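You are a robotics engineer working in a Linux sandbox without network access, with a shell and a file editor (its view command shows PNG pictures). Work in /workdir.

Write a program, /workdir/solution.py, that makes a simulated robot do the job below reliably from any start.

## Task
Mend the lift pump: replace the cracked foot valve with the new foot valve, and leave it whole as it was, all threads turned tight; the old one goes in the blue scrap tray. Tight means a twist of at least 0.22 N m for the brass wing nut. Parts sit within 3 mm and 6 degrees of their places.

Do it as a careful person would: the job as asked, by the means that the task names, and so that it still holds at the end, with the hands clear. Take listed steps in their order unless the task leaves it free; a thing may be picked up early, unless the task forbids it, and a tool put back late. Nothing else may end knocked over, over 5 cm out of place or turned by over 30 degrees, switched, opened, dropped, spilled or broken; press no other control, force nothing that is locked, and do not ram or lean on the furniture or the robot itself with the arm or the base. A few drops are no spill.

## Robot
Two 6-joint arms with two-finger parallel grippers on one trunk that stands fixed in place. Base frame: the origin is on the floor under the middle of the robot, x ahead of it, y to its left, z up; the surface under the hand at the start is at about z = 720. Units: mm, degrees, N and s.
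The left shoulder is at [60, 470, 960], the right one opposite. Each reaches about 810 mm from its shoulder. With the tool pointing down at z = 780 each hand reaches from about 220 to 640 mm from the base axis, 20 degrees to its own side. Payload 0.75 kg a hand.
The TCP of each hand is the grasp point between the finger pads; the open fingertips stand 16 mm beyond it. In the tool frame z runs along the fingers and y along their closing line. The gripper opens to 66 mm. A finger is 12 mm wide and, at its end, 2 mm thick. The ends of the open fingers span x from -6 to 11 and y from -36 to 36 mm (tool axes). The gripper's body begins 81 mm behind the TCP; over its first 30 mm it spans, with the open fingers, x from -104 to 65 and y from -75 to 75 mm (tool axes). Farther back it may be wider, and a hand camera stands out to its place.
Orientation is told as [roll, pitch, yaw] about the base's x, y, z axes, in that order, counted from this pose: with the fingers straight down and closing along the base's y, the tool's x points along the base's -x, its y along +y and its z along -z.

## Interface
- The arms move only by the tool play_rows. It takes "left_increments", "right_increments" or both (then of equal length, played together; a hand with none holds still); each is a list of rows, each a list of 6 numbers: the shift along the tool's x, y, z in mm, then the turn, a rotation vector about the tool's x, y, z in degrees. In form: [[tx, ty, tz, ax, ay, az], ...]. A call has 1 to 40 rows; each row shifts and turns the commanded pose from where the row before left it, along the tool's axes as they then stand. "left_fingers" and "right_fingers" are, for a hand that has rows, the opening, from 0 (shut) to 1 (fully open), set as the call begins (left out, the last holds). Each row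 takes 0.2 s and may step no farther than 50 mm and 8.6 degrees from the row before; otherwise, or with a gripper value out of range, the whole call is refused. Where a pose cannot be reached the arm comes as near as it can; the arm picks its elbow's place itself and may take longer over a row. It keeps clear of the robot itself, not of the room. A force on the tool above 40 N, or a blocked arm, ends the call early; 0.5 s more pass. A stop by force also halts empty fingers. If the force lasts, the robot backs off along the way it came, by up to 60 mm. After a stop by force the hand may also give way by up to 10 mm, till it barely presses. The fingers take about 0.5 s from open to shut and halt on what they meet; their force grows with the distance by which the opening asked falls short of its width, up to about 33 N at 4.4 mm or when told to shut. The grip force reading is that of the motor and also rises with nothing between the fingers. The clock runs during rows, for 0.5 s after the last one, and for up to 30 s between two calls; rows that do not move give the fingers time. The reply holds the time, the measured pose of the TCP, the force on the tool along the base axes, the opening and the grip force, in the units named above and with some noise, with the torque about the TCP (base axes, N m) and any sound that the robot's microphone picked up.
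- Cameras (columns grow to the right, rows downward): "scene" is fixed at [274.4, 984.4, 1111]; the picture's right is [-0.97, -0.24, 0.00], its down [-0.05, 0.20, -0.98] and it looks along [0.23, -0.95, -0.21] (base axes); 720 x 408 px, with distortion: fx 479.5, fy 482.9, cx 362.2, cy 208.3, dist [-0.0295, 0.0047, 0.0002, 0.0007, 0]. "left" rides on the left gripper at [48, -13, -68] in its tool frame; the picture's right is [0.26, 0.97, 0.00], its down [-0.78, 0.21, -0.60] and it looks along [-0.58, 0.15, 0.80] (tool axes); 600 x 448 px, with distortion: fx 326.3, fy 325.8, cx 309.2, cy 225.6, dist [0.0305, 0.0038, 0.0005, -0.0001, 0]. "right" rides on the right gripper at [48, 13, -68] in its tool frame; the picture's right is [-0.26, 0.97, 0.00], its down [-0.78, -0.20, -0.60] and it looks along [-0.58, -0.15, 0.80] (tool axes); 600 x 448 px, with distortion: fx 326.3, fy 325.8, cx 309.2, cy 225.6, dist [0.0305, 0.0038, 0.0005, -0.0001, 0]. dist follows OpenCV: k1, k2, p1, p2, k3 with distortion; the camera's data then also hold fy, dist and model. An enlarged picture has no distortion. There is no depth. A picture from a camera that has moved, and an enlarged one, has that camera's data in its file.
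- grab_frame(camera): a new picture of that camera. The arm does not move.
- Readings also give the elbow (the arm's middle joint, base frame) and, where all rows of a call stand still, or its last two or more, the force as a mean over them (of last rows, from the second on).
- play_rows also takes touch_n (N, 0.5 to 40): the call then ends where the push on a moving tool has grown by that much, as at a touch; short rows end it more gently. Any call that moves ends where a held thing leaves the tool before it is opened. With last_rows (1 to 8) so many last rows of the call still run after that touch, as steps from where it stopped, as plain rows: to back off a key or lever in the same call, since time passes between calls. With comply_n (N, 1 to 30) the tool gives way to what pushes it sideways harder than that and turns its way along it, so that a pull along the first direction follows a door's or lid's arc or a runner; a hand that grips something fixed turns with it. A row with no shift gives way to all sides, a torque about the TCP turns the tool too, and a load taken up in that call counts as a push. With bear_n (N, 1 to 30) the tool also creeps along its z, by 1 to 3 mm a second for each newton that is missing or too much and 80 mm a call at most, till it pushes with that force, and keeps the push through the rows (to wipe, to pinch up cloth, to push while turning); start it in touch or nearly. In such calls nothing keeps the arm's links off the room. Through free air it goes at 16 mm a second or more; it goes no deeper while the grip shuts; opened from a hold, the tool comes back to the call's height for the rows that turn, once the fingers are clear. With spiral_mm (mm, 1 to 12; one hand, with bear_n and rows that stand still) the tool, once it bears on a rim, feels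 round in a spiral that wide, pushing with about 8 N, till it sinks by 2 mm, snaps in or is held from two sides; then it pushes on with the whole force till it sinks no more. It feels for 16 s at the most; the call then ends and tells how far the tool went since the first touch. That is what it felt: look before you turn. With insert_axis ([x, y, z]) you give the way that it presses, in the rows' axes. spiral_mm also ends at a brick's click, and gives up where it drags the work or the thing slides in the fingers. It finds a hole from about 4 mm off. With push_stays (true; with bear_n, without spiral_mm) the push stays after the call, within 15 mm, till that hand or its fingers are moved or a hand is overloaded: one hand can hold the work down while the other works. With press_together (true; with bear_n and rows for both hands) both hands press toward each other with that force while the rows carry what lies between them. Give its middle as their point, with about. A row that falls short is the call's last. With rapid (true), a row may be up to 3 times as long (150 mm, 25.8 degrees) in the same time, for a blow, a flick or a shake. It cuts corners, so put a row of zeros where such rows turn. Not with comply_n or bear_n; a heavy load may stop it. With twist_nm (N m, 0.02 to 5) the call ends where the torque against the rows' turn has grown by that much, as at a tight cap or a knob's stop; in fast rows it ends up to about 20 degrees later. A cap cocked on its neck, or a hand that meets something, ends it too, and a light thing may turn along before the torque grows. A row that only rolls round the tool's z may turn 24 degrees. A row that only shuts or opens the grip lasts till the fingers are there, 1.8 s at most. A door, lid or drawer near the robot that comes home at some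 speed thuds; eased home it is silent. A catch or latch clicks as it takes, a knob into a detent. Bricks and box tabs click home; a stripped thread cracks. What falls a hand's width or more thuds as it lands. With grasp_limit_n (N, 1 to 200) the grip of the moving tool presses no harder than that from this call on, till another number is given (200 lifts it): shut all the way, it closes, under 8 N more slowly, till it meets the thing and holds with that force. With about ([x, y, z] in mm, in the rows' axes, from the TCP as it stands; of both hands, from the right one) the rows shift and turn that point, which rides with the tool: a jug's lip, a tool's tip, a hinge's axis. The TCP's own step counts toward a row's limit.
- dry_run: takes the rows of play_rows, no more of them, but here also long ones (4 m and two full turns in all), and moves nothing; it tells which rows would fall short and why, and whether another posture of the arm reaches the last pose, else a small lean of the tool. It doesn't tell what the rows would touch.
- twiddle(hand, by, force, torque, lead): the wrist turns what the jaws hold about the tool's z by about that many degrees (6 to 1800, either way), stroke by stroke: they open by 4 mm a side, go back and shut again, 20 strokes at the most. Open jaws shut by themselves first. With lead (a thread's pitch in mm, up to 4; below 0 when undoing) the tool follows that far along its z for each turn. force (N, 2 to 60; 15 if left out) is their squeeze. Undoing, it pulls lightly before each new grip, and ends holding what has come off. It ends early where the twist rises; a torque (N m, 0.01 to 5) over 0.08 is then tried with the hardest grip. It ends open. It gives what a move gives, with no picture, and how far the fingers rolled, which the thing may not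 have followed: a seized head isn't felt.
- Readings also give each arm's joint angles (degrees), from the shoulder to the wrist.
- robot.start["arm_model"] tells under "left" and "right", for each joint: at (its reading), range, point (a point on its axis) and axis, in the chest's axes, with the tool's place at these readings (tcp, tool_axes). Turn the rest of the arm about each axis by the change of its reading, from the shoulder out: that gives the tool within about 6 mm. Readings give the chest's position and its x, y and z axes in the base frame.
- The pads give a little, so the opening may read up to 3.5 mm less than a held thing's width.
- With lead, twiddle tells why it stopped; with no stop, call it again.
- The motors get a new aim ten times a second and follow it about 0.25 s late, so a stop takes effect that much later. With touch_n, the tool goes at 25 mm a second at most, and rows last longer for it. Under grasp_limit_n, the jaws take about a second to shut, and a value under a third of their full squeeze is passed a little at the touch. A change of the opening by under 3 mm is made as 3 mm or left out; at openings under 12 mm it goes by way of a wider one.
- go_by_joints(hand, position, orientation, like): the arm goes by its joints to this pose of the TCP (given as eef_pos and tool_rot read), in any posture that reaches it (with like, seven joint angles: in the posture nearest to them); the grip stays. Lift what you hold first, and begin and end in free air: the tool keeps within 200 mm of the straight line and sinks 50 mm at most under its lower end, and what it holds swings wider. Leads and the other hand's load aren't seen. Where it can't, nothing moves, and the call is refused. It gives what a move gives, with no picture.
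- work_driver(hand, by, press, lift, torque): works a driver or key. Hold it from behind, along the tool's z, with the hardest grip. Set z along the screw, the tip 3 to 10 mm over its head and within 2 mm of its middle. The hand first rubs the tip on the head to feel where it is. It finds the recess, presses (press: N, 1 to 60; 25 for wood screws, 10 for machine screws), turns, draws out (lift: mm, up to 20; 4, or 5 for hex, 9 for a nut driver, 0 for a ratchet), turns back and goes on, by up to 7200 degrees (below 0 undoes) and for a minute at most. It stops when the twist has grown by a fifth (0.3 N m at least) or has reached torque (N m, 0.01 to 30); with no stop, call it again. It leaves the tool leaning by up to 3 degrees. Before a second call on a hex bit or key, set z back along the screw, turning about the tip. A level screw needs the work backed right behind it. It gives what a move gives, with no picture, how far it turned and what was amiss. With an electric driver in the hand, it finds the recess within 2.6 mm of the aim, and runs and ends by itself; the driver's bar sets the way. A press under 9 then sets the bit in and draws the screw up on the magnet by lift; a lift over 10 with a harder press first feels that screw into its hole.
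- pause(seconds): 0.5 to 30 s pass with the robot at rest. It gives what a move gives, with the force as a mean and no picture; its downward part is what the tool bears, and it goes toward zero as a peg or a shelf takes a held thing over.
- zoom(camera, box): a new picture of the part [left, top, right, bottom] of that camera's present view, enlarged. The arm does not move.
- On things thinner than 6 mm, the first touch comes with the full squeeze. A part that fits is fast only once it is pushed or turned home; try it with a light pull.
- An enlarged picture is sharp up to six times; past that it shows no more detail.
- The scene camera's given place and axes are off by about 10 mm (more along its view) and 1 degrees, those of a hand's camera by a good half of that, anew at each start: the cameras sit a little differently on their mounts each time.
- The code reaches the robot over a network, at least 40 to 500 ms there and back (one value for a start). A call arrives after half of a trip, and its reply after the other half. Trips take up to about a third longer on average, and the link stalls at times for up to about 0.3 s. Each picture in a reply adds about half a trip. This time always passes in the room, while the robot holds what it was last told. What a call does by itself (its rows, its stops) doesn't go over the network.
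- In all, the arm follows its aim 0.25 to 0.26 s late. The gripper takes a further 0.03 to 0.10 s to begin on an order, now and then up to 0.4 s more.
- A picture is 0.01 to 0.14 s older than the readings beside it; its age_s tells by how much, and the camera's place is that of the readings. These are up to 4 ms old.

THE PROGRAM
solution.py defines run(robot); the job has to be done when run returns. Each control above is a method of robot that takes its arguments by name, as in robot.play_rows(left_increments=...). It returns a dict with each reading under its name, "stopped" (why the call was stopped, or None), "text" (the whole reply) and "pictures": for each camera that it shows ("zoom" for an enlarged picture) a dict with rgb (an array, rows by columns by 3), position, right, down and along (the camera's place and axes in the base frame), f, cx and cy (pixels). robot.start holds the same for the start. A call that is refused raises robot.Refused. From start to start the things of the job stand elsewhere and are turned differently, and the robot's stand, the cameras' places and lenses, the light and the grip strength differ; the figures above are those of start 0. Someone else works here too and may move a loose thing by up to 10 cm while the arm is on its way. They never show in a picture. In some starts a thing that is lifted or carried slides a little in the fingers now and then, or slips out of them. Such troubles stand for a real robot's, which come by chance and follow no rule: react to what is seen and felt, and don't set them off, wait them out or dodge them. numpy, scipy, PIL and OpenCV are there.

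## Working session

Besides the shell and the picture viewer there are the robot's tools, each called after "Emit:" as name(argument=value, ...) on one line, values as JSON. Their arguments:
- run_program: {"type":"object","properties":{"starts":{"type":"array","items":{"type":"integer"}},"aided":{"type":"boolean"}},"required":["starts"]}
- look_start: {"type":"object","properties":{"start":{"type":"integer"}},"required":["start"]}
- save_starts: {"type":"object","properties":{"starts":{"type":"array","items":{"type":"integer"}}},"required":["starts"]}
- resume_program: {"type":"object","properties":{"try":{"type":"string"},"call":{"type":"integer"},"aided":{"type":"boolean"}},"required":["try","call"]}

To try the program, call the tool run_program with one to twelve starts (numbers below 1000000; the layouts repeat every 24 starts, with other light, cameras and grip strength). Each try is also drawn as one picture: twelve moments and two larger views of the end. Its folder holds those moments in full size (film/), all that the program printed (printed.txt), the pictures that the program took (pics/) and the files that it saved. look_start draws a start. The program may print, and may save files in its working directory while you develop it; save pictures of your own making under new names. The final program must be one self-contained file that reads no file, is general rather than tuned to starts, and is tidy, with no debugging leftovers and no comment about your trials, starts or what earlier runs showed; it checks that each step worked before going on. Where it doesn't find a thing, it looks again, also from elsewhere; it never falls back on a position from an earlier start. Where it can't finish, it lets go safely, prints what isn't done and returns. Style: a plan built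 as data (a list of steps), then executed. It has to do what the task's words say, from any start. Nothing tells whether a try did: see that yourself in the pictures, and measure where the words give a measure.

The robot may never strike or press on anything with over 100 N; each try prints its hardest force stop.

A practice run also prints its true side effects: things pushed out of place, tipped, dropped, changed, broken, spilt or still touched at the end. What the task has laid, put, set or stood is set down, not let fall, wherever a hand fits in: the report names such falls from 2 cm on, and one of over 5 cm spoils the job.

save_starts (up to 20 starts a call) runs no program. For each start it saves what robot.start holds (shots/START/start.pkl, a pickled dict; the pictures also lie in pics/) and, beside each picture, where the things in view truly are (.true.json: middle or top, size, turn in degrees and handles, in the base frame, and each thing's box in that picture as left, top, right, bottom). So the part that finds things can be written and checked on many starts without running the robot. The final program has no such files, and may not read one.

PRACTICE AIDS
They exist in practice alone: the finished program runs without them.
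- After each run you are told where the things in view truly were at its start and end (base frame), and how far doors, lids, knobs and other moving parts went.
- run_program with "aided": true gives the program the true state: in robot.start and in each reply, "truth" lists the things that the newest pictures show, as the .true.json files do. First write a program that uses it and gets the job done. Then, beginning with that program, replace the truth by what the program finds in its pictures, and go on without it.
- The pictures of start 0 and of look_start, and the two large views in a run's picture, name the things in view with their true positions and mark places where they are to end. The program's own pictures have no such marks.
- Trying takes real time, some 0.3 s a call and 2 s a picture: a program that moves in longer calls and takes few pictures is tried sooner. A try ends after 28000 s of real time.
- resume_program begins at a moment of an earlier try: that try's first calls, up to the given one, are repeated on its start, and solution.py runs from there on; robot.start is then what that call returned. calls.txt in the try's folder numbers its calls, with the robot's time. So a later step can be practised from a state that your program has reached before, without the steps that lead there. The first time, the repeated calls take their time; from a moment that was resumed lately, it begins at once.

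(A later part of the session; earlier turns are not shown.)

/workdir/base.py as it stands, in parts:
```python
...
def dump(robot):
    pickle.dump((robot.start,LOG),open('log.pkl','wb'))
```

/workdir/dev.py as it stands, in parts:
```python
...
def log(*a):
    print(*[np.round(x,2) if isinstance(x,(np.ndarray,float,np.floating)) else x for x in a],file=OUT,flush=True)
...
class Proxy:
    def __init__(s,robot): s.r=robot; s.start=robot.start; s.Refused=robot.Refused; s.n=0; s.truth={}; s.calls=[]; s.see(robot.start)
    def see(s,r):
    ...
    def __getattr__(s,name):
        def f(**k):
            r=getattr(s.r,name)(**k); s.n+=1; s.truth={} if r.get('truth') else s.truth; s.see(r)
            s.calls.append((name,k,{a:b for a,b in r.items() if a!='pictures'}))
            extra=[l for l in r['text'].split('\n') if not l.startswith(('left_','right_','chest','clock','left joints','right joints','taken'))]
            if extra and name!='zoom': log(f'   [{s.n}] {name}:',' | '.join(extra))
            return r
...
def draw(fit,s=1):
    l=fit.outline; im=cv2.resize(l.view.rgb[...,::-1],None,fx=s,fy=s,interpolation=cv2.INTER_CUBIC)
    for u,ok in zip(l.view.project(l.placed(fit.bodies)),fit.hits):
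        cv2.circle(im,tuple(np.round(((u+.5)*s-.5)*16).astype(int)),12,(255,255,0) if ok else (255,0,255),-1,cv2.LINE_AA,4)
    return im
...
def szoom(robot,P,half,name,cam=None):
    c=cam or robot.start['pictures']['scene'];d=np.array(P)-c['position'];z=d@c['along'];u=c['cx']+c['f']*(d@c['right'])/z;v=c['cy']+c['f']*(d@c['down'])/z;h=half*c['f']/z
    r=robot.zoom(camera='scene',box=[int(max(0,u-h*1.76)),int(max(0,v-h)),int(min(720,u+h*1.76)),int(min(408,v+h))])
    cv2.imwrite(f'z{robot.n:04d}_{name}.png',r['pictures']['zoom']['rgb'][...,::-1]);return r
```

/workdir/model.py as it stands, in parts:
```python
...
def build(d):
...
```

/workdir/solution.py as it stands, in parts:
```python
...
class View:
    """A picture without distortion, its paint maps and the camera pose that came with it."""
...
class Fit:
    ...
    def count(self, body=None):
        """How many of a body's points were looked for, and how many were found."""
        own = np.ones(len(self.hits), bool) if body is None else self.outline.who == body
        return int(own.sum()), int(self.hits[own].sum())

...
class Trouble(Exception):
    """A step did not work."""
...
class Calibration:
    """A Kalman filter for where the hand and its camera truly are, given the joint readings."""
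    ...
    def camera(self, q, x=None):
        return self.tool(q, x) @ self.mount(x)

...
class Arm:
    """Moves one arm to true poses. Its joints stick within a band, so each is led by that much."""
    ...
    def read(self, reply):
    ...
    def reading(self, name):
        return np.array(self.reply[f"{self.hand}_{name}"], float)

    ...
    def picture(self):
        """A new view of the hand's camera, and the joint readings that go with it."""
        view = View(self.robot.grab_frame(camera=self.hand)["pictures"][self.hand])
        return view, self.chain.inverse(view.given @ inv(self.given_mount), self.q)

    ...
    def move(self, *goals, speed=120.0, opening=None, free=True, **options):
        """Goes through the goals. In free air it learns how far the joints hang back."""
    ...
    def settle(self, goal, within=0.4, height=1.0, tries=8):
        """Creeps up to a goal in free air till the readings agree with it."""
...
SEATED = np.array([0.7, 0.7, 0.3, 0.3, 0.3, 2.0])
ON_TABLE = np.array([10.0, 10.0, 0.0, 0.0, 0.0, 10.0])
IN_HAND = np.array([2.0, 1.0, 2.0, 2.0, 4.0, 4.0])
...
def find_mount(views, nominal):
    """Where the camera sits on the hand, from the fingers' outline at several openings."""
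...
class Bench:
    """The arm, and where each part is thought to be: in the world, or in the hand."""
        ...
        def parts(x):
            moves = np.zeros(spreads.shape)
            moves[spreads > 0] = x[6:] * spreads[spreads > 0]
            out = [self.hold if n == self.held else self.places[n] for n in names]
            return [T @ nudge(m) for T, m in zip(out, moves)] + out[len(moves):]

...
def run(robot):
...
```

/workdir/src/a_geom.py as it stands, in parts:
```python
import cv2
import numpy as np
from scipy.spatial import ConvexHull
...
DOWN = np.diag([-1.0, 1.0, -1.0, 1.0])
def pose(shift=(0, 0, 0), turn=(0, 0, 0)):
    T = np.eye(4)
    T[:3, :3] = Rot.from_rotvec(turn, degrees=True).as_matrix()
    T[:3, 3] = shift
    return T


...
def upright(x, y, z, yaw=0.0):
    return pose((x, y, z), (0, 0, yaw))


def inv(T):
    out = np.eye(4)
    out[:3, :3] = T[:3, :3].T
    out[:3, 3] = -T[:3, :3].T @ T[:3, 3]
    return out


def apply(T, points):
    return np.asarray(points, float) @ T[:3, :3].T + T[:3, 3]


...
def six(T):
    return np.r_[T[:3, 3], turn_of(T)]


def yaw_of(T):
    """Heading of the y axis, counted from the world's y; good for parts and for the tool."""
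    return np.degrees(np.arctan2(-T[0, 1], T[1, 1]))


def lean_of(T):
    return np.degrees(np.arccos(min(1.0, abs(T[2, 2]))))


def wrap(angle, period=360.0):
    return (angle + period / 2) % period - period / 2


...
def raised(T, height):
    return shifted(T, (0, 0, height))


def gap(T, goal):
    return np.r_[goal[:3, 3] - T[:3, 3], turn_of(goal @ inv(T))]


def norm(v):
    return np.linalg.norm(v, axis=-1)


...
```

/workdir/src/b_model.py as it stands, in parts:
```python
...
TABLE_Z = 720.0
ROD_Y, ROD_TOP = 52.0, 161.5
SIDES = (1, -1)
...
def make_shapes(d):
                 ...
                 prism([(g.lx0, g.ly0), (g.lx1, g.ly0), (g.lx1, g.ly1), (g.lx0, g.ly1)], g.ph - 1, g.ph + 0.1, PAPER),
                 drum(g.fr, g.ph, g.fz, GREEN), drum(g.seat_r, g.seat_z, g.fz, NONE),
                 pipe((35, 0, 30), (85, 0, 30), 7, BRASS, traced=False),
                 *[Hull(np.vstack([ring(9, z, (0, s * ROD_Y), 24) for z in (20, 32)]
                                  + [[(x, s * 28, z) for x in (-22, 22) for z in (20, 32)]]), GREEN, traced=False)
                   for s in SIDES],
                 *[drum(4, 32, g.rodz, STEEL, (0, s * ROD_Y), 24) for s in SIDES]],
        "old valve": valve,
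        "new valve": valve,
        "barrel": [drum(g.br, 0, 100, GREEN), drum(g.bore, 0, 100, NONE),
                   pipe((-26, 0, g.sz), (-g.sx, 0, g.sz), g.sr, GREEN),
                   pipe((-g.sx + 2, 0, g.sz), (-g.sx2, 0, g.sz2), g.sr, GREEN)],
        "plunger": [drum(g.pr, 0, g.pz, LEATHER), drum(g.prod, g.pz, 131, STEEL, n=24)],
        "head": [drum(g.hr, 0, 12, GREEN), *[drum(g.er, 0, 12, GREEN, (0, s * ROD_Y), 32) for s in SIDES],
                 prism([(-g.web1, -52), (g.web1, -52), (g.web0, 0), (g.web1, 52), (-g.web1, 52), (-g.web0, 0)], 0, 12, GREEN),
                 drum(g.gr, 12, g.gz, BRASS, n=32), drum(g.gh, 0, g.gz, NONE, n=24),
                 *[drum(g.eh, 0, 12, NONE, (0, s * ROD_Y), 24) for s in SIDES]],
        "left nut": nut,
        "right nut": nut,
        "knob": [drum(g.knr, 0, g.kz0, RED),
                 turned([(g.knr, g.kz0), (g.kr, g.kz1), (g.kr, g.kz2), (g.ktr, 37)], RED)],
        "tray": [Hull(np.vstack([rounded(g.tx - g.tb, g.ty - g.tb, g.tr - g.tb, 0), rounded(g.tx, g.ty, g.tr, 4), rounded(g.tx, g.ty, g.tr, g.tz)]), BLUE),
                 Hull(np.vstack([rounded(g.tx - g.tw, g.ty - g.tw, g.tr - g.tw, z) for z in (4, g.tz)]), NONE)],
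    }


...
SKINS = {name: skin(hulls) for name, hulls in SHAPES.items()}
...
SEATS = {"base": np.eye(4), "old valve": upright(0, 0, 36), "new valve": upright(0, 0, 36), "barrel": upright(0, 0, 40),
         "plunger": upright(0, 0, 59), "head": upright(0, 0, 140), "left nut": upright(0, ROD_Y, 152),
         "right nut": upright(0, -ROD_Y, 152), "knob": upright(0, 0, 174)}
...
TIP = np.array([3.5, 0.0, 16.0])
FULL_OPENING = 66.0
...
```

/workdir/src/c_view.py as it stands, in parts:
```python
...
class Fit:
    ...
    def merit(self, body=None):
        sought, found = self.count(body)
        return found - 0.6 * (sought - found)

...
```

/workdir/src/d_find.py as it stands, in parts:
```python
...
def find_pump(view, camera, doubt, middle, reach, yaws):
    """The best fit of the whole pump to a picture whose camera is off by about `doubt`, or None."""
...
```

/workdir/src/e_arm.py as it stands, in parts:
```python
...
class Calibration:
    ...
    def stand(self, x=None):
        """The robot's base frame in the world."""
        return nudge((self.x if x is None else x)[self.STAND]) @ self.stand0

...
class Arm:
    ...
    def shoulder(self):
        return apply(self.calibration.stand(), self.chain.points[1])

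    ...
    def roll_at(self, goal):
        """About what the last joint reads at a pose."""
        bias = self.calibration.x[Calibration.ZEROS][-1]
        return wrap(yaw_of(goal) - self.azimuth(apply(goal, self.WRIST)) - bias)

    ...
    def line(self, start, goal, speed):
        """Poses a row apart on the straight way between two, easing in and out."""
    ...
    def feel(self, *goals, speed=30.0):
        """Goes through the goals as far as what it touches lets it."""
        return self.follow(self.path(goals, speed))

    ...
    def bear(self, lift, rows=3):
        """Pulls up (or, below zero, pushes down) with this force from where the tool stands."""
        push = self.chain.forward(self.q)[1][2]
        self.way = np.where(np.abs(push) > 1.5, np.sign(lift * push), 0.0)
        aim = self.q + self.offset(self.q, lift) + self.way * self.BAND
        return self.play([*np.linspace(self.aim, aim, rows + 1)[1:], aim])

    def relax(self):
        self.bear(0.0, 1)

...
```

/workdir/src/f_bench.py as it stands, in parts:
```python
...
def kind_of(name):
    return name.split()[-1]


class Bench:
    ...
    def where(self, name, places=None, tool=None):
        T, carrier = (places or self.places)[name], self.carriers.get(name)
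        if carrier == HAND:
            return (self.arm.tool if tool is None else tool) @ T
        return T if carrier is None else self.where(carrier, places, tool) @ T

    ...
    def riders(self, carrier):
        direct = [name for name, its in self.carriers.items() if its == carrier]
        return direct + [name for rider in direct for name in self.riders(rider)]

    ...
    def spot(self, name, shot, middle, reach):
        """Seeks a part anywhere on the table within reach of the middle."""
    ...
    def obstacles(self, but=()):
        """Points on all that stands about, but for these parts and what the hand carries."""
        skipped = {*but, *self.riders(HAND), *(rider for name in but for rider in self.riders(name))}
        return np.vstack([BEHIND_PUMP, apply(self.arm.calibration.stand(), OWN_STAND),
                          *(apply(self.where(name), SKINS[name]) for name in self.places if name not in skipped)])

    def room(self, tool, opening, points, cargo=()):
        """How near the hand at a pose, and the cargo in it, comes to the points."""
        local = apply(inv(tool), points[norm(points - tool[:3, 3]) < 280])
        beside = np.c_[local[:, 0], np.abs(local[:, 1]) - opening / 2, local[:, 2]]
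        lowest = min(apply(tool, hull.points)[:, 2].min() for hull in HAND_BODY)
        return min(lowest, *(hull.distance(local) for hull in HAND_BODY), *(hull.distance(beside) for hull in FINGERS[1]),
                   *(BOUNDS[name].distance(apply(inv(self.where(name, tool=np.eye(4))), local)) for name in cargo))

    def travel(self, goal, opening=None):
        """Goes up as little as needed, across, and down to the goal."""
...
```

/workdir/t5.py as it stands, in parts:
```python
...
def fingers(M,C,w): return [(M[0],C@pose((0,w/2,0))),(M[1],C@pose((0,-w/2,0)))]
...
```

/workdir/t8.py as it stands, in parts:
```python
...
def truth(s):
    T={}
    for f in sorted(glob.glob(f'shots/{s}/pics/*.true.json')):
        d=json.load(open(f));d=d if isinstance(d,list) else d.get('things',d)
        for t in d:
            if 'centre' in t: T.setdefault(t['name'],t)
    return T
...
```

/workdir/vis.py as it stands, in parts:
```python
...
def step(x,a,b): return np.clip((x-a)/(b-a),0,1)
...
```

```bash
cd /workdir && cat > src/g_hand.py <<'E'


# ---------------------------------------------------------------- handling parts

class Grip(NamedTuple):
    tips: float  # height of the fingertips over the part's underside
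    forward: float  # where the part's axis lies on the tool's x
    width: float
    opening: float
    approach: float  # how far over the grip the fingers are clear of the part
    weight: float = 0.0
    yaws: tuple = tuple(range(0, 360, 15))


GRIPS = {
    "knob": Grip(18, 3, 34.5, 60, 24),
    "plunger": Grip(119, 3, 9, 34, 17),
    "nut": Grip(5, 0, 17.3, 49, 22, yaws=(90, 270)),
    "barrel": Grip(85, 2, 55, FULL_OPENING, 34, 3.0, (90, 270)),
    "valve": Grip(11, 3, 20.5, 38, 18),
}
LEANS = (0, -6, -12, -16, -20, -24, -28)


def hand_at(x, y, tips, yaw, lean=0.0, forward=0.0):
    """The tool's pose with its fingertips at this height, leant about their closing line."""
    return upright(x, y, tips, yaw) @ pose(turn=(0, lean, 0)) @ DOWN @ pose((-forward, 0, -TIP[2]))


def grasp_of(name, yaw, lean):
    """The tool's pose in a part's own frame."""
    grip = GRIPS[kind_of(name)]
    return hand_at(0, 0, grip.tips, yaw, lean, grip.forward)


def any_way_round(T):
    return [T @ upright(0, 0, 0, yaw) for yaw in range(0, 360, 15)]


def standing(T):
    """The pose of a part that stands on the table under this one."""
    return upright(T[0, 3], T[1, 3], 0, yaw_of(T))


class Handler:
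    """Finds, takes, carries and places parts."""

    def __init__(self, arm):
        self.arm, self.bench = arm, Bench(arm)

    def anchors(self):
        """The pump's parts that are in their seats; they help to tell where the camera is."""
        return {name: SEATED for name in ("head", "barrel") if self.in_seat(name, 6)}

    def in_seat(self, name, within=2.5):
        off = gap(self.bench.where(name), SEATS[name])
        return norm(off[:3]) < within and name not in self.bench.riders(HAND)

    def watch(self, point, tips=190.0, yaws=range(0, 360, 30), back=80.0):
        """Takes a picture of a point on the table from this height."""
        points = self.bench.obstacles()
        views = [hand_at(point[0], point[1], tips, yaw, forward=-back) for yaw in yaws]
        best = max(views, key=lambda T: self.ease(T, self.arm.opening, points, self.bench.riders(HAND), 0.1))
        self.bench.travel(best)
        return self.arm.picture()

    def find(self, name, around=None):
        """Seeks a part on the table: first where it was last, then all over the space before the pump."""
        places = [(-170, 40), (-110, -250), (-110, 230), (-200, -110)]
        last = around or (tuple(self.bench.where(name)[:2, 3]) if name in self.bench.places else places[0])
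        places = [last] + sorted(places, key=lambda place: norm(np.subtract(place, last)))
        for i, place in enumerate(places * 2):
            yaws = range(0, 360, 30) if i < len(places) else (-90, 90)
            if self.bench.spot(name, self.watch(place, 200 if i < len(places) else 260, yaws), place, 240):
                return
        raise Trouble(f"the {name} is nowhere to be seen")

    def sight(self, name):
        """Looks for a part at or near its known place."""
        bench, shot = self.bench, self.arm.picture()
        there = bench.where(name)
        if there[2, 3] < 10:
            return name in bench.look({name: ON_TABLE}, 6, shot=shot) or bench.spot(name, shot, there[:2, 3], 130)
        if kind_of(name) == "nut":
            return self.sight_nut(name, shot)
        spread = SLIDING if name == "plunger" else SEATED
        return name in bench.look({name: spread, **self.anchors()}, shot=shot)

    def sight_nut(self, nut, shot):
        """Measures how high a nut is on its tie rod and how its wings stand."""
        bench = self.bench
        there = bench.where(nut)
        on_rod = upright(*SEATS[nut][:2, 3], there[2, 3], yaw_of(there))
        guesses = [{nut: on_rod @ upright(0, 0, 0, yaw)} for yaw in (0, -25, 25, -55, 55, 90)]
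        return nut in bench.look({nut: ON_ROD, **self.anchors()}, 3, guesses, shot)

    def ease(self, tool, opening, points, cargo=(), strain=3.0):
        """How well the hand fits at a pose: its room in mm, less for a long reach or a far turn of the wrist."""
        arm, roll = self.arm, self.arm.roll_at(tool)
        return (min(self.bench.room(tool, opening, points, cargo), 22) - strain * max(0, arm.stretch(tool) - arm.REACH + 2)
                - 3 * max(0, abs(roll) - 160) - 0.01 * abs(roll) - 0.015 * abs(roll - arm.q[5]))

    def choose_grasp(self, name, destinations, rise):
        """The most upright grasp that has room, and reach to rise this far, here and at one of the destinations."""
        grip, points, there = GRIPS[kind_of(name)], self.bench.obstacles([name]), self.bench.where(name)

        def ease(tool):
            return min(self.ease(raised(tool, height), grip.opening, points) for height in (0, rise))

        rated = []
        for lean in LEANS:
            grasps = sorted((grasp_of(name, yaw, lean) for yaw in grip.yaws), key=lambda G: -ease(there @ G))
            for G in grasps[:1 if len(grip.yaws) > 2 else 2]:
                both = min(ease(there @ G), max(ease(T @ G) for T in destinations or [there]))
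                rated.append((min(both, 8) + 0.02 * both - 0.12 * abs(lean), G))
            if max(rating for rating, _ in rated) > 5:
                break
        rating, grasp = max(rated, key=lambda pair: pair[0])
        if rating < -6:
            raise Trouble(f"the hand has no room at the {name}")
        return grasp

    def close_in(self, name, choose):
        """Brings the open fingers round a part, looking twice on the way. `choose` gives the grasp."""
        arm, bench, grip = self.arm, self.bench, GRIPS[kind_of(name)]
        for _ in range(5):
            grasp = choose()
            hover = raised(bench.where(name) @ grasp, grip.approach)
            bench.travel(raised(hover, 25), grip.opening)
            if not self.sight(name):
                self.find(name)
                continue
            if len(grip.yaws) > 2:
                grasp = grasp_of(name, yaw_of(hover) - yaw_of(bench.where(name)), 0) @ inv(grasp_of(name, yaw_of(grasp), 0)) @ inv(grasp_of(name, 0, 0)) @ grasp_of(name, 0, 0) @ np.eye(4) @ inv(np.eye(4)) @ np.eye(4) if False else grasp
            off = gap(hover, raised(bench.where(name) @ grasp, grip.approach))
            if norm(off[:3]) > 20 or abs(off[5]) > 20:
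                continue
            arm.settle(raised(bench.where(name) @ grasp, grip.approach), 1.2, 2)
            if self.sight(name) and norm(arm.tool[:2, 3] - (bench.where(name) @ grasp)[:2, 3]) < 6:
                arm.settle(raised(bench.where(name) @ grasp, grip.approach), 1.2, 2)
                arm.feel(bench.where(name) @ grasp, speed=40)
                return
        raise Trouble(f"the hand could not be lined up with the {name}")

    def shut_on(self, name):
        grip = GRIPS[kind_of(name)]
        self.arm.grip(0)
        if abs(self.arm.opening - grip.width) > 3.5:
            self.back_off(name)
            raise Trouble(f"the fingers missed the {name}")

    def take(self, name, destinations=(), rise=30.0):
        self.close_in(name, lambda: self.choose_grasp(name, destinations, rise))
        self.shut_on(name)
        self.hold(name)

    def hold(self, name):
        """Notes that the part is in the hand, midway between the fingers."""
        self.bench.put(name, self.bench.where(name), HAND)
        self.bench.places[name][1, 3] = 0
        self.arm.load = GRIPS[kind_of(name)].weight

    def check_hold(self, name, others=None):
        """Measures how the held part sits in the fingers."""
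        loose = {name: IN_HAND, **(others or {})}
        gripped = abs(self.arm.opening - GRIPS[kind_of(name)].width) < 5
        if not (gripped and (name in self.bench.look(loose, 4) or name in self.bench.look(loose, 10))):
            raise Trouble(f"the {name} is not in the fingers as it should be")

    def tool_for(self, name, T):
        """The tool's pose that gives the held part this one."""
        return T @ inv(self.bench.places[name])

    def easiest(self, name, poses, strain=3.0):
        points, opening = self.bench.obstacles(), GRIPS[kind_of(name)].opening
        return max(poses, key=lambda T: self.ease(self.tool_for(name, T), opening, points, strain=strain))

    def back_off(self, name):
        """Opens the fingers and draws them up clear of the part."""
        arm, grip = self.arm, GRIPS[kind_of(name)]
        arm.load = 0.0
        arm.relax()
        arm.grip(grip.opening)
        arm.move(raised(arm.tool, grip.approach + 12), speed=60)

    def free_place(self, name):
        """A place on the table near the pump that leaves the hand room, both there and at all other things."""
        arm, bench = self.arm, self.bench
        points = np.vstack([apply(bench.where(other), SKINS[other])[::3] for other in bench.places
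                            if other not in bench.riders(HAND)])
        need = np.where(points[:, 2] > 70, 105, 55) if name != "barrel" else np.where(points[:, 2] > 70, 150, 115)
        rated = []
        for x, y in ((x, y) for x in range(-280, 1, 20) for y in range(-260, 261, 20)):
            ahead = apply(inv(arm.calibration.stand()), (x, y, 0))[0]
            stretch = arm.stretch(hand_at(x, y, 100 + 100 * (name == "barrel"), 0))
            spare = min((norm(points[:, :2] - (x, y)) - need).min(), ahead - 310, arm.REACH - 25 - stretch, stretch - 290)
            rated.append((min(spare, 15) * 4 - 0.5 * np.hypot(x, y), x, y))
        return upright(*max(rated)[1:], 0)

    def set_down(self, name, place):
        """Lowers the held part till it stands, and lets it go."""
        arm, bench = self.arm, self.bench
        bench.travel(self.tool_for(name, raised(place, 40)))
        self.check_hold(name)
        arm.move(self.tool_for(name, raised(place, 10)), speed=60)
        sunk = raised(arm.tool, place[2, 3] - 5 - apply(bench.where(name), SKINS[name])[:, 2].min())
        arm.load = 0.0
        arm.feel(sunk)
        bench.put(name, raised(standing(bench.where(name)), place[2, 3]))
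        self.back_off(name)

    def park(self, name):
        self.set_down(name, self.easiest(name, any_way_round(self.free_place(name))))
        if not self.sight(name):
            self.find(name)

    def line_up(self, name, T, others=None):
        """Brings the held part to a pose in free air, by sight."""
        for _ in range(4):
            self.check_hold(name, others)
            off = gap(self.bench.where(name), T)
            if norm(off[:2]) < 0.7 and abs(off[2]) < 2.5 and norm(off[3:5]) < 1.5:
                return
            self.arm.settle(self.tool_for(name, T), 0.5)

    def lower(self, name, seat, force):
        """Lowers the held part straight to the height of its seat and presses it. Gives how high it stays."""
        arm, there = self.arm, self.bench.where(name)
        arm.feel(raised(arm.tool, seat[2, 3] - there[2, 3]), speed=20)
        arm.bear(-force - arm.load)
        return self.bench.where(name)[2, 3] - seat[2, 3]
E
python - <<'E'
p='/workdir/src/g_hand.py';s=open(p).read()
a=s.index('            if len(grip.yaws) > 2:\n                grasp = ');b=s.index('            off = gap(hover')
s=s[:a]+s[b:]
open(p,'w').write(s)
p='/workdir/src/a_geom.py';s=open(p).read()
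s=s.replace('import cv2\n','from typing import NamedTuple\n\nimport cv2\n',1)
open(p,'w').write(s)
E
cat > src/h_job.py <<'E'


# ---------------------------------------------------------------- the job

PITCH, THREAD_TOP, TIGHT_READING = 1.25, 159.4, 0.8
NUTS = ("left nut", "right nut")


def start_looking(robot):
    """Finds the pump, takes the nearer arm for the work, and learns where its camera sits."""
    arms = [Arm(robot, hand) for hand in ("left", "right")]
    for view, doubt in first_views(robot, arms):
        fit = find_pump(view, raised(view.given, -TABLE_Z), doubt, (500, 0), 550, range(0, 360, 45))
        if fit:
            break
    else:
        raise Trouble("the pump is nowhere to be seen")
    arm, idle = sorted(arms, key=lambda a: norm(a.shoulder[:2] - fit.pump[:2, 3]))
    if abs(idle.tool[1, 3] - idle.shoulder[1]) > 100:
        idle.move(hand_at(380, idle.shoulder[1], max(idle.tool[2, 3] - TIP[2], 300), 0))
    arm.calibration = Calibration(arm.chain, raised(fit.pump, TABLE_Z), arm.given_mount, np.eye(6))
    return arm


def first_views(robot, arms):
    """Pictures of the table, from more and more places, with how far off each camera may be."""
    scene, hand = [10, 10, 12, 1, 1, 1], [10, 10, 10, 3, 3, 3]
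    yield View(robot.start["pictures"]["scene"]), scene
    yield View(robot.grab_frame(camera="scene")["pictures"]["scene"]), scene
    for share in (0.7, 0.35, 1.0):
        for arm in arms:
            arm.move(hand_at(330, share * arm.shoulder[1], 330, 0))
            yield arm.picture()[0], hand


class Job(Handler):
    """The steps of the repair. Each raises Trouble unless it has worked."""

    def measure_pump(self):
        """Learns where the camera sits on the hand, and where the hand truly is, from all sides of the pump."""
        arm, bench = self.arm, self.bench
        for x, y, yaw in ((-150, 0, 0), (-130, 130, -60), (-130, -130, 60), (-220, 0, 0)):
            arm.move(hand_at(x, y, 280, yaw), opening=FULL_OPENING)
            shots = [(arm.picture(), arm.opening)]
            arm.grip(24)
            shots.append((arm.picture(), arm.opening))
            arm.grip(FULL_OPENING)
            mount = find_mount([(shot[0], opening) for shot, opening in shots], arm.given_mount)
            (view, q), _ = shots[0]
            fit = mount and find_pump(view, arm.calibration.tool(q) @ mount[0], [4, 4, 4, 3, 3, 3], (0, 0), 250, (0, -25, 25))
            if fit:
                break
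        else:
            raise Trouble("the hand's camera does not find the pump")
        arm.calibration = Calibration(arm.chain, inv(arm.calibration.stand()) @ fit.pump, *mount)
        good = "base" in bench.look(self.anchors(), shot=(view, q), eye=inv(fit.pump) @ fit.camera)
        for x, y, tips, yaw in ((-60, 130, 225, -75), (-90, -110, 225, 75), (-120, 0, 190, 0)):
            bench.travel(hand_at(x, y, tips, yaw))
            good += "base" in bench.look(self.anchors(), 12)
        if good < 3:
            raise Trouble("the pictures of the pump do not agree")

    def find_loose_things(self):
        self.find("new valve")
        self.find("tray", (-110, -250))

    def pull_knob(self):
        """The knob is a push fit: it draws the plunger up to the head, then comes off."""
        arm, bench = self.arm, self.bench
        self.take("knob", rise=90)
        start = arm.tool
        arm.load = 4.0
        arm.feel(raised(start, PLUNGER_STROKE))
        arm.load = 0.0
        top = arm.tool
        for pull in (15, 20, 25, 30, 34):
            stopped = arm.bear(pull, 5)
            if stopped or arm.tool[2, 3] > top[2, 3] + 12:
                break
        bench.put("plunger", raised(SEATS["plunger"], PLUNGER_STROKE))
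        if arm.tool[2, 3] < top[2, 3] + 10:
            raise Trouble("the knob does not come off")
        arm.move(raised(start, PLUNGER_STROKE + 32))
        self.check_hold("knob")
        self.park("knob")

    def lower_plunger(self):
        arm, bench = self.arm, self.bench
        self.take("plunger", [SEATS["plunger"]], 0)
        arm.load = -4.0
        self.lower("plunger", SEATS["plunger"], 8)
        bench.put("plunger", raised(SEATS["plunger"], bench.where("plunger")[2, 3] - SEATS["plunger"][2, 3]))
        self.back_off("plunger")
        if not (self.sight("plunger") and self.in_seat("plunger", 4)):
            raise Trouble("the plunger is not down")

    def nut_grasp(self, nut, way):
        """The grasp across a nut's wings that leaves the wrist most room to turn this way."""
        there = self.bench.where(nut)
        grasps = [grasp_of(nut, yaw, 0) for yaw in GRIPS["nut"].yaws]
        return min((G for G in grasps if abs(self.arm.roll_at(there @ G)) < self.arm.ROLL),
                   key=lambda G: way * self.arm.roll_at(there @ G))

    def regrip(self, nut, way):
        """Lets a nut go, rolls the open fingers back round it, and takes it anew."""
        arm, bench = self.arm, self.bench
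        arm.relax()
        arm.grip(GRIPS["nut"].opening)
        for first in (True, False):
            goal = bench.where(nut) @ self.nut_grasp(nut, way)
            angle = arm.roll_at(goal) - arm.roll_at(arm.tool)
            if abs(angle) > 6:
                arm.roll(angle)
            if first and not self.sight(nut):
                self.back_off(nut)
                raise Trouble(f"the {nut} is not seen on its tie rod")
        for _ in range(2):
            off = gap(arm.tool, goal)
            if norm(off[:2]) > 1.6 or abs(off[2]) > 2.2:
                arm.feel(goal)
        self.shut_on(nut)

    def turn(self, nut, angle, **options):
        """Turns the gripped nut by this angle, or as far as the wrist can."""
        arm, bench = self.arm, self.bench
        before, there = arm.q[5], bench.where(nut)
        stopped = arm.roll(np.clip(angle, -arm.ROLL - before, arm.ROLL - before), **options)
        done = arm.q[5] - before
        height = np.clip(there[2, 3] + PITCH * done / 360, SEATS[nut][2, 3], THREAD_TOP)
        bench.put(nut, upright(*SEATS[nut][:2, 3], height, yaw_of(there) + done))
        return stopped

    def comes_off(self, nut):
        """Tries a light pull on the gripped nut."""
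        arm, bench = self.arm, self.bench
        arm.relax()
        tool, there = arm.tool, bench.where(nut)
        arm.bear(7)
        rise = arm.tool[2, 3] - tool[2, 3]
        if rise < 5:
            arm.relax()
            return False
        bench.put(nut, arm.tool @ inv(tool) @ there)
        self.hold(nut)
        arm.feel(raised(tool, 30))
        return True

    def unscrew(self, nut):
        self.close_in(nut, lambda: self.nut_grasp(nut, 1))
        self.shut_on(nut)
        for _ in range(20):
            self.turn(nut, 180)
            if self.bench.where(nut)[2, 3] > THREAD_TOP - 1.5 and self.comes_off(nut):
                self.check_hold(nut)
                return self.park(nut)
            self.regrip(nut, 1)
        raise Trouble(f"the {nut} does not come off")


PLAN = [
    ("measure the pump", Job.measure_pump),
    ("find the new valve and the tray", Job.find_loose_things),
    ("pull the knob off", Job.pull_knob),
    ("push the plunger down", Job.lower_plunger),
    ("unscrew the left wing nut", Job.unscrew, "left nut"),
    ("unscrew the right wing nut", Job.unscrew, "right nut"),
]
E
sed -i 's/^ROD_Y, ROD_TOP = 52.0, 161.5/ROD_Y, ROD_TOP, PLUNGER_STROKE = 52.0, 161.5, 59.0/' src/b_model.py
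cat > hooks.py <<'E'

# ---- dev hooks
import traceback
PUMP=[None]
def truth_now(job,only=None):
    r=job.arm.robot
    for n,ts in r.truth.items():
        for t in ts:
            if r.pump is None and n=='pump head': r.pump=upright(*t['centre'][:2],720,t['yaw']+90)
    if r.pump is None: return
    for n,ts in r.truth.items():
        if any(w in n for w in only or ('pump','valve','wing','tray')):
            for t in ts:
                p=apply(inv(r.pump),t['centre']);log('        truth',n,p[:2],'z',np.array(t['foot_top_z'])-720,'yaw',wrap(t['yaw']+90-yaw_of(r.pump)),'tilt',t['tilt'])
_play=Arm.play
def play(a,aims,opening=None,**o):
    s=_play(a,aims,opening,**o);T=a.tool;who='<'.join(f.name for f in traceback.extract_stack()[-5:-1][::-1] if f.name not in('follow','play','run','attempt','<module>'))
    log(f'[{a.robot.n}] t={a.reply["clock"]:.0f}',who,'tips',apply(T,(0,0,16)),'yaw',round(yaw_of(T)),'q6',round(a.q[5]),'lean',round(lean_of(T),1),'lag',a.aim-a.q,'F',np.round(a.reading('ft_force')).astype(int),'Tz',a.reading('wrist_torque')[2],'w',a.opening,*([s] if s else []))
    return s
Arm.play=play
_fit=Bench.fit
def fit_(b,*a,**k):
    f=_fit(b,*a,**k);b._fits.append(f);return f
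_look=Bench.look
def look(b,loose,error=4.0,guesses=({},),shot=None,eye=None):
    shot=shot or b.arm.picture();cal=b.arm.calibration;x0=cal.camera(shot[1]);b._fits=[];t=time.process_time()
    seen=_look(b,loose,error,guesses,shot,eye);fits=b._fits;b._fits=[]
    first=max(fits[:len(guesses)],key=lambda f:f.merit(0));n=b.arm.robot.n;who=traceback.extract_stack()[-2].name
    log(f'[{n}] LOOK',who,seen,'cam',six(inv(x0)@cal.camera(shot[1])),{m:first.count(i) for i,m in enumerate(first.names)},f'{time.process_time()-t:.1f}s')
    for m in list(loose)[:2 if b.riders(HAND) else 1]:
        if m in seen: log('       ',m,np.r_[b.where(m)[:3,3],yaw_of(b.where(m))],'tilt',b.where(m)[:2,2]*57.3,*(['hold',b.places[m][:3,3],b.places[m][:2,2]*57.3] if b.carriers.get(m)==HAND else []))
    if loose: truth_now(b,[kind_of(m) for m in list(loose)[:1]])
    tag=f'{n:04d}_{(list(loose) or ["base"])[0].replace(" ","")}'
    cv2.imwrite(f'f{tag}.jpg',draw(first),[1,88])
    tool=cal.tool(shot[1])
    if RECORD: pickle.dump(dict(after={m:b.where(m,tool=tool) for m in b.places},held=None,opening=b.arm.opening,q=shot[1],rgb=shot[0].rgb,focal=shot[0].focal,centre=shot[0].centre,camera=cal.camera(shot[1]),mount=cal.mount()),open(f'rec{n:04d}.pkl','wb'))
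    return seen
Bench.fit,Bench.look=fit_,look
def _plain(o):
    if isinstance(o,Proxy): return ('@robot',)
    if type(o).__name__ in ('Bench','Arm','Chain','Calibration','Job'): return ('@obj',type(o).__name__,{k:_plain(v) for k,v in o.__dict__.items() if not(k=='arm' and type(o).__name__=='Bench')})
    if isinstance(o,dict): return {k:_plain(v) for k,v in o.items() if k!='pictures'}
    return o
def _live(o,robot):
    if isinstance(o,tuple) and len(o) and isinstance(o[0],str) and o[0]=='@robot': return robot
    if isinstance(o,tuple) and len(o) and isinstance(o[0],str) and o[0]=='@obj':
        x=object.__new__(globals()[o[1]]);x.__dict__.update({k:_live(v,robot) for k,v in o[2].items()});return x
    if isinstance(o,dict): return {k:_live(v,robot) for k,v in o.items()}
    return o
def ckpt(job,name):
    r=job.arm.robot
    pickle.dump((_plain(job),r.n,r.start['pictures']['scene'],r.pump),open(f'ck_{name}.pkl','wb'));log('CKPT',name,'call',r.n)
def restore(robot,path):
    d,n,scene,pump=pickle.load(open(path,'rb'));robot=Proxy(robot);robot.n=n;robot.pump=pump
    robot.start=dict(robot.start);robot.start['pictures']={**(robot.start.get('pictures') or {}),'scene':scene}
    job=_live(d,robot);job.bench.arm=job.arm
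    return job
def peek(job,P,half,name):
    return szoom(job.arm.robot,apply(inv(job.arm.calibration.stand()),P),half,name)
def dev_run(robot,path=None,first=0,last=99):
    t0=time.time()
    job=restore(robot,path) if path else Job(start_looking(Proxy(robot)))
    for i,(words,step,*things) in list(enumerate(PLAN))[first:last+1]:
        ckpt(job,i);log('=====',i,words,f'real {time.time()-t0:.0f}')
        try: step(job,*things)
        except Exception:
            log(traceback.format_exc());print('failed',i,words);ckpt(job,'fail');return job
    ckpt(job,i+1);log(f'real {time.time()-t0:.0f}');return job
RECORD=True
E
sed -i 's/def __init__(s,robot): s.r=robot;/def __init__(s,robot): s.pump=None; s.r=robot;/; s/            s.calls.append.*//' dev.py
cat > build.sh <<'E'
#!/bin/bash
# usage: build.sh 'python code of run()'
cd /workdir; cat src/[a-h]_*.py dev.py hooks.py > solution.py; echo "$1" >> solution.py; python -m py_compile solution.py
E
chmod +x build.sh; ./build.sh 'def run(robot): dev_run(robot,last=3)'; python -c "
import time;t=time.time();exec(open('solution.py').read());print(time.time()-t,{k:len(v) for k,v in SKINS.items()})"
```

```text
0.4523622989654541 {'base': 1610, 'old valve': 176, 'new valve': 176, 'barrel': 1226, 'plunger': 560, 'head': 556, 'left nut': 126, 'right nut': 126, 'knob': 272, 'tray': 444}
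```

Emit:
run_program(starts=[0], aided=true)

```text
start 0: the program ran to its end; ended at 111 s after 56 calls; force stops 0; side effects: none; picture: runs/015_start0/film.png
truly, at the start (base frame, mm): new foot valve middle [396.0, 290.0, 732.0], turned -60.0 degrees; pump barrel middle [532.0, 280.0, 810.0], turned -90.0 degrees; pump plunger middle [555.0, 280.0, 844.0], turned -90.0 degrees; pump head middle [555.0, 280.0, 872.0], turned -90.0 degrees; brass wing nut middle [555.0, 332.0, 884.0], turned -90.0 degrees; brass wing nut middle [555.0, 228.0, 884.0], turned -90.0 degrees; red pump knob middle [555.0, 280.0, 913.0], turned -90.0 degrees; brass bush middle [375.0, -546.0, 731.0], turned -90.0 degrees; brass bush middle [445.0, -540.0, 731.0], turned -90.0 degrees; pale roller middle [570.0, -547.0, 793.0], turned -90.0 degrees; brass bush middle [375.0, -614.0, 731.0], turned -90.0 degrees; brass bush middle [445.0, -608.0, 731.0], turned -90.0 degrees; pale roller middle [570.0, -625.0, 793.0], turned -90.0 degrees; brass bush middle [445.0, -676.0, 731.0], turned -90.0 degrees; brass bush middle [375.0, -682.0, 731.0], turned -90.0 degrees; roller holder middle [570.0, -625.0, 734.0], turned -90.0 degrees
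truly, at the end (base frame, mm): new foot valve middle [396.0, 290.0, 732.0], turned -60.0 degrees; pump barrel middle [532.0, 280.0, 810.0], turned -90.0 degrees; pump plunger middle [555.0, 280.0, 845.0], turned -90.0 degrees; pump head middle [555.0, 280.0, 872.0], turned -90.0 degrees; brass wing nut middle [555.0, 332.0, 884.0], turned -90.0 degrees; brass wing nut middle [555.0, 228.0, 884.0], turned -90.0 degrees; red pump knob middle [417.0, 397.0, 738.0], turned -90.0 degrees; leaflet middle [775.0, 307.0, 853.0], turned -95.0 degrees; brass bush middle [375.0, -546.0, 731.0], turned -90.0 degrees; brass bush middle [445.0, -540.0, 731.0], turned -90.0 degrees; pale roller middle [570.0, -547.0, 793.0], turned -90.0 degrees; brass bush middle [375.0, -614.0, 731.0], turned -90.0 degrees; brass bush middle [445.0, -608.0, 731.0], turned -90.0 degrees; pale roller middle [570.0, -625.0, 793.0], turned -90.0 degrees; brass bush middle [445.0, -676.0, 731.0], turned -90.0 degrees; brass bush middle [375.0, -682.0, 731.0], turned -90.0 degrees
```

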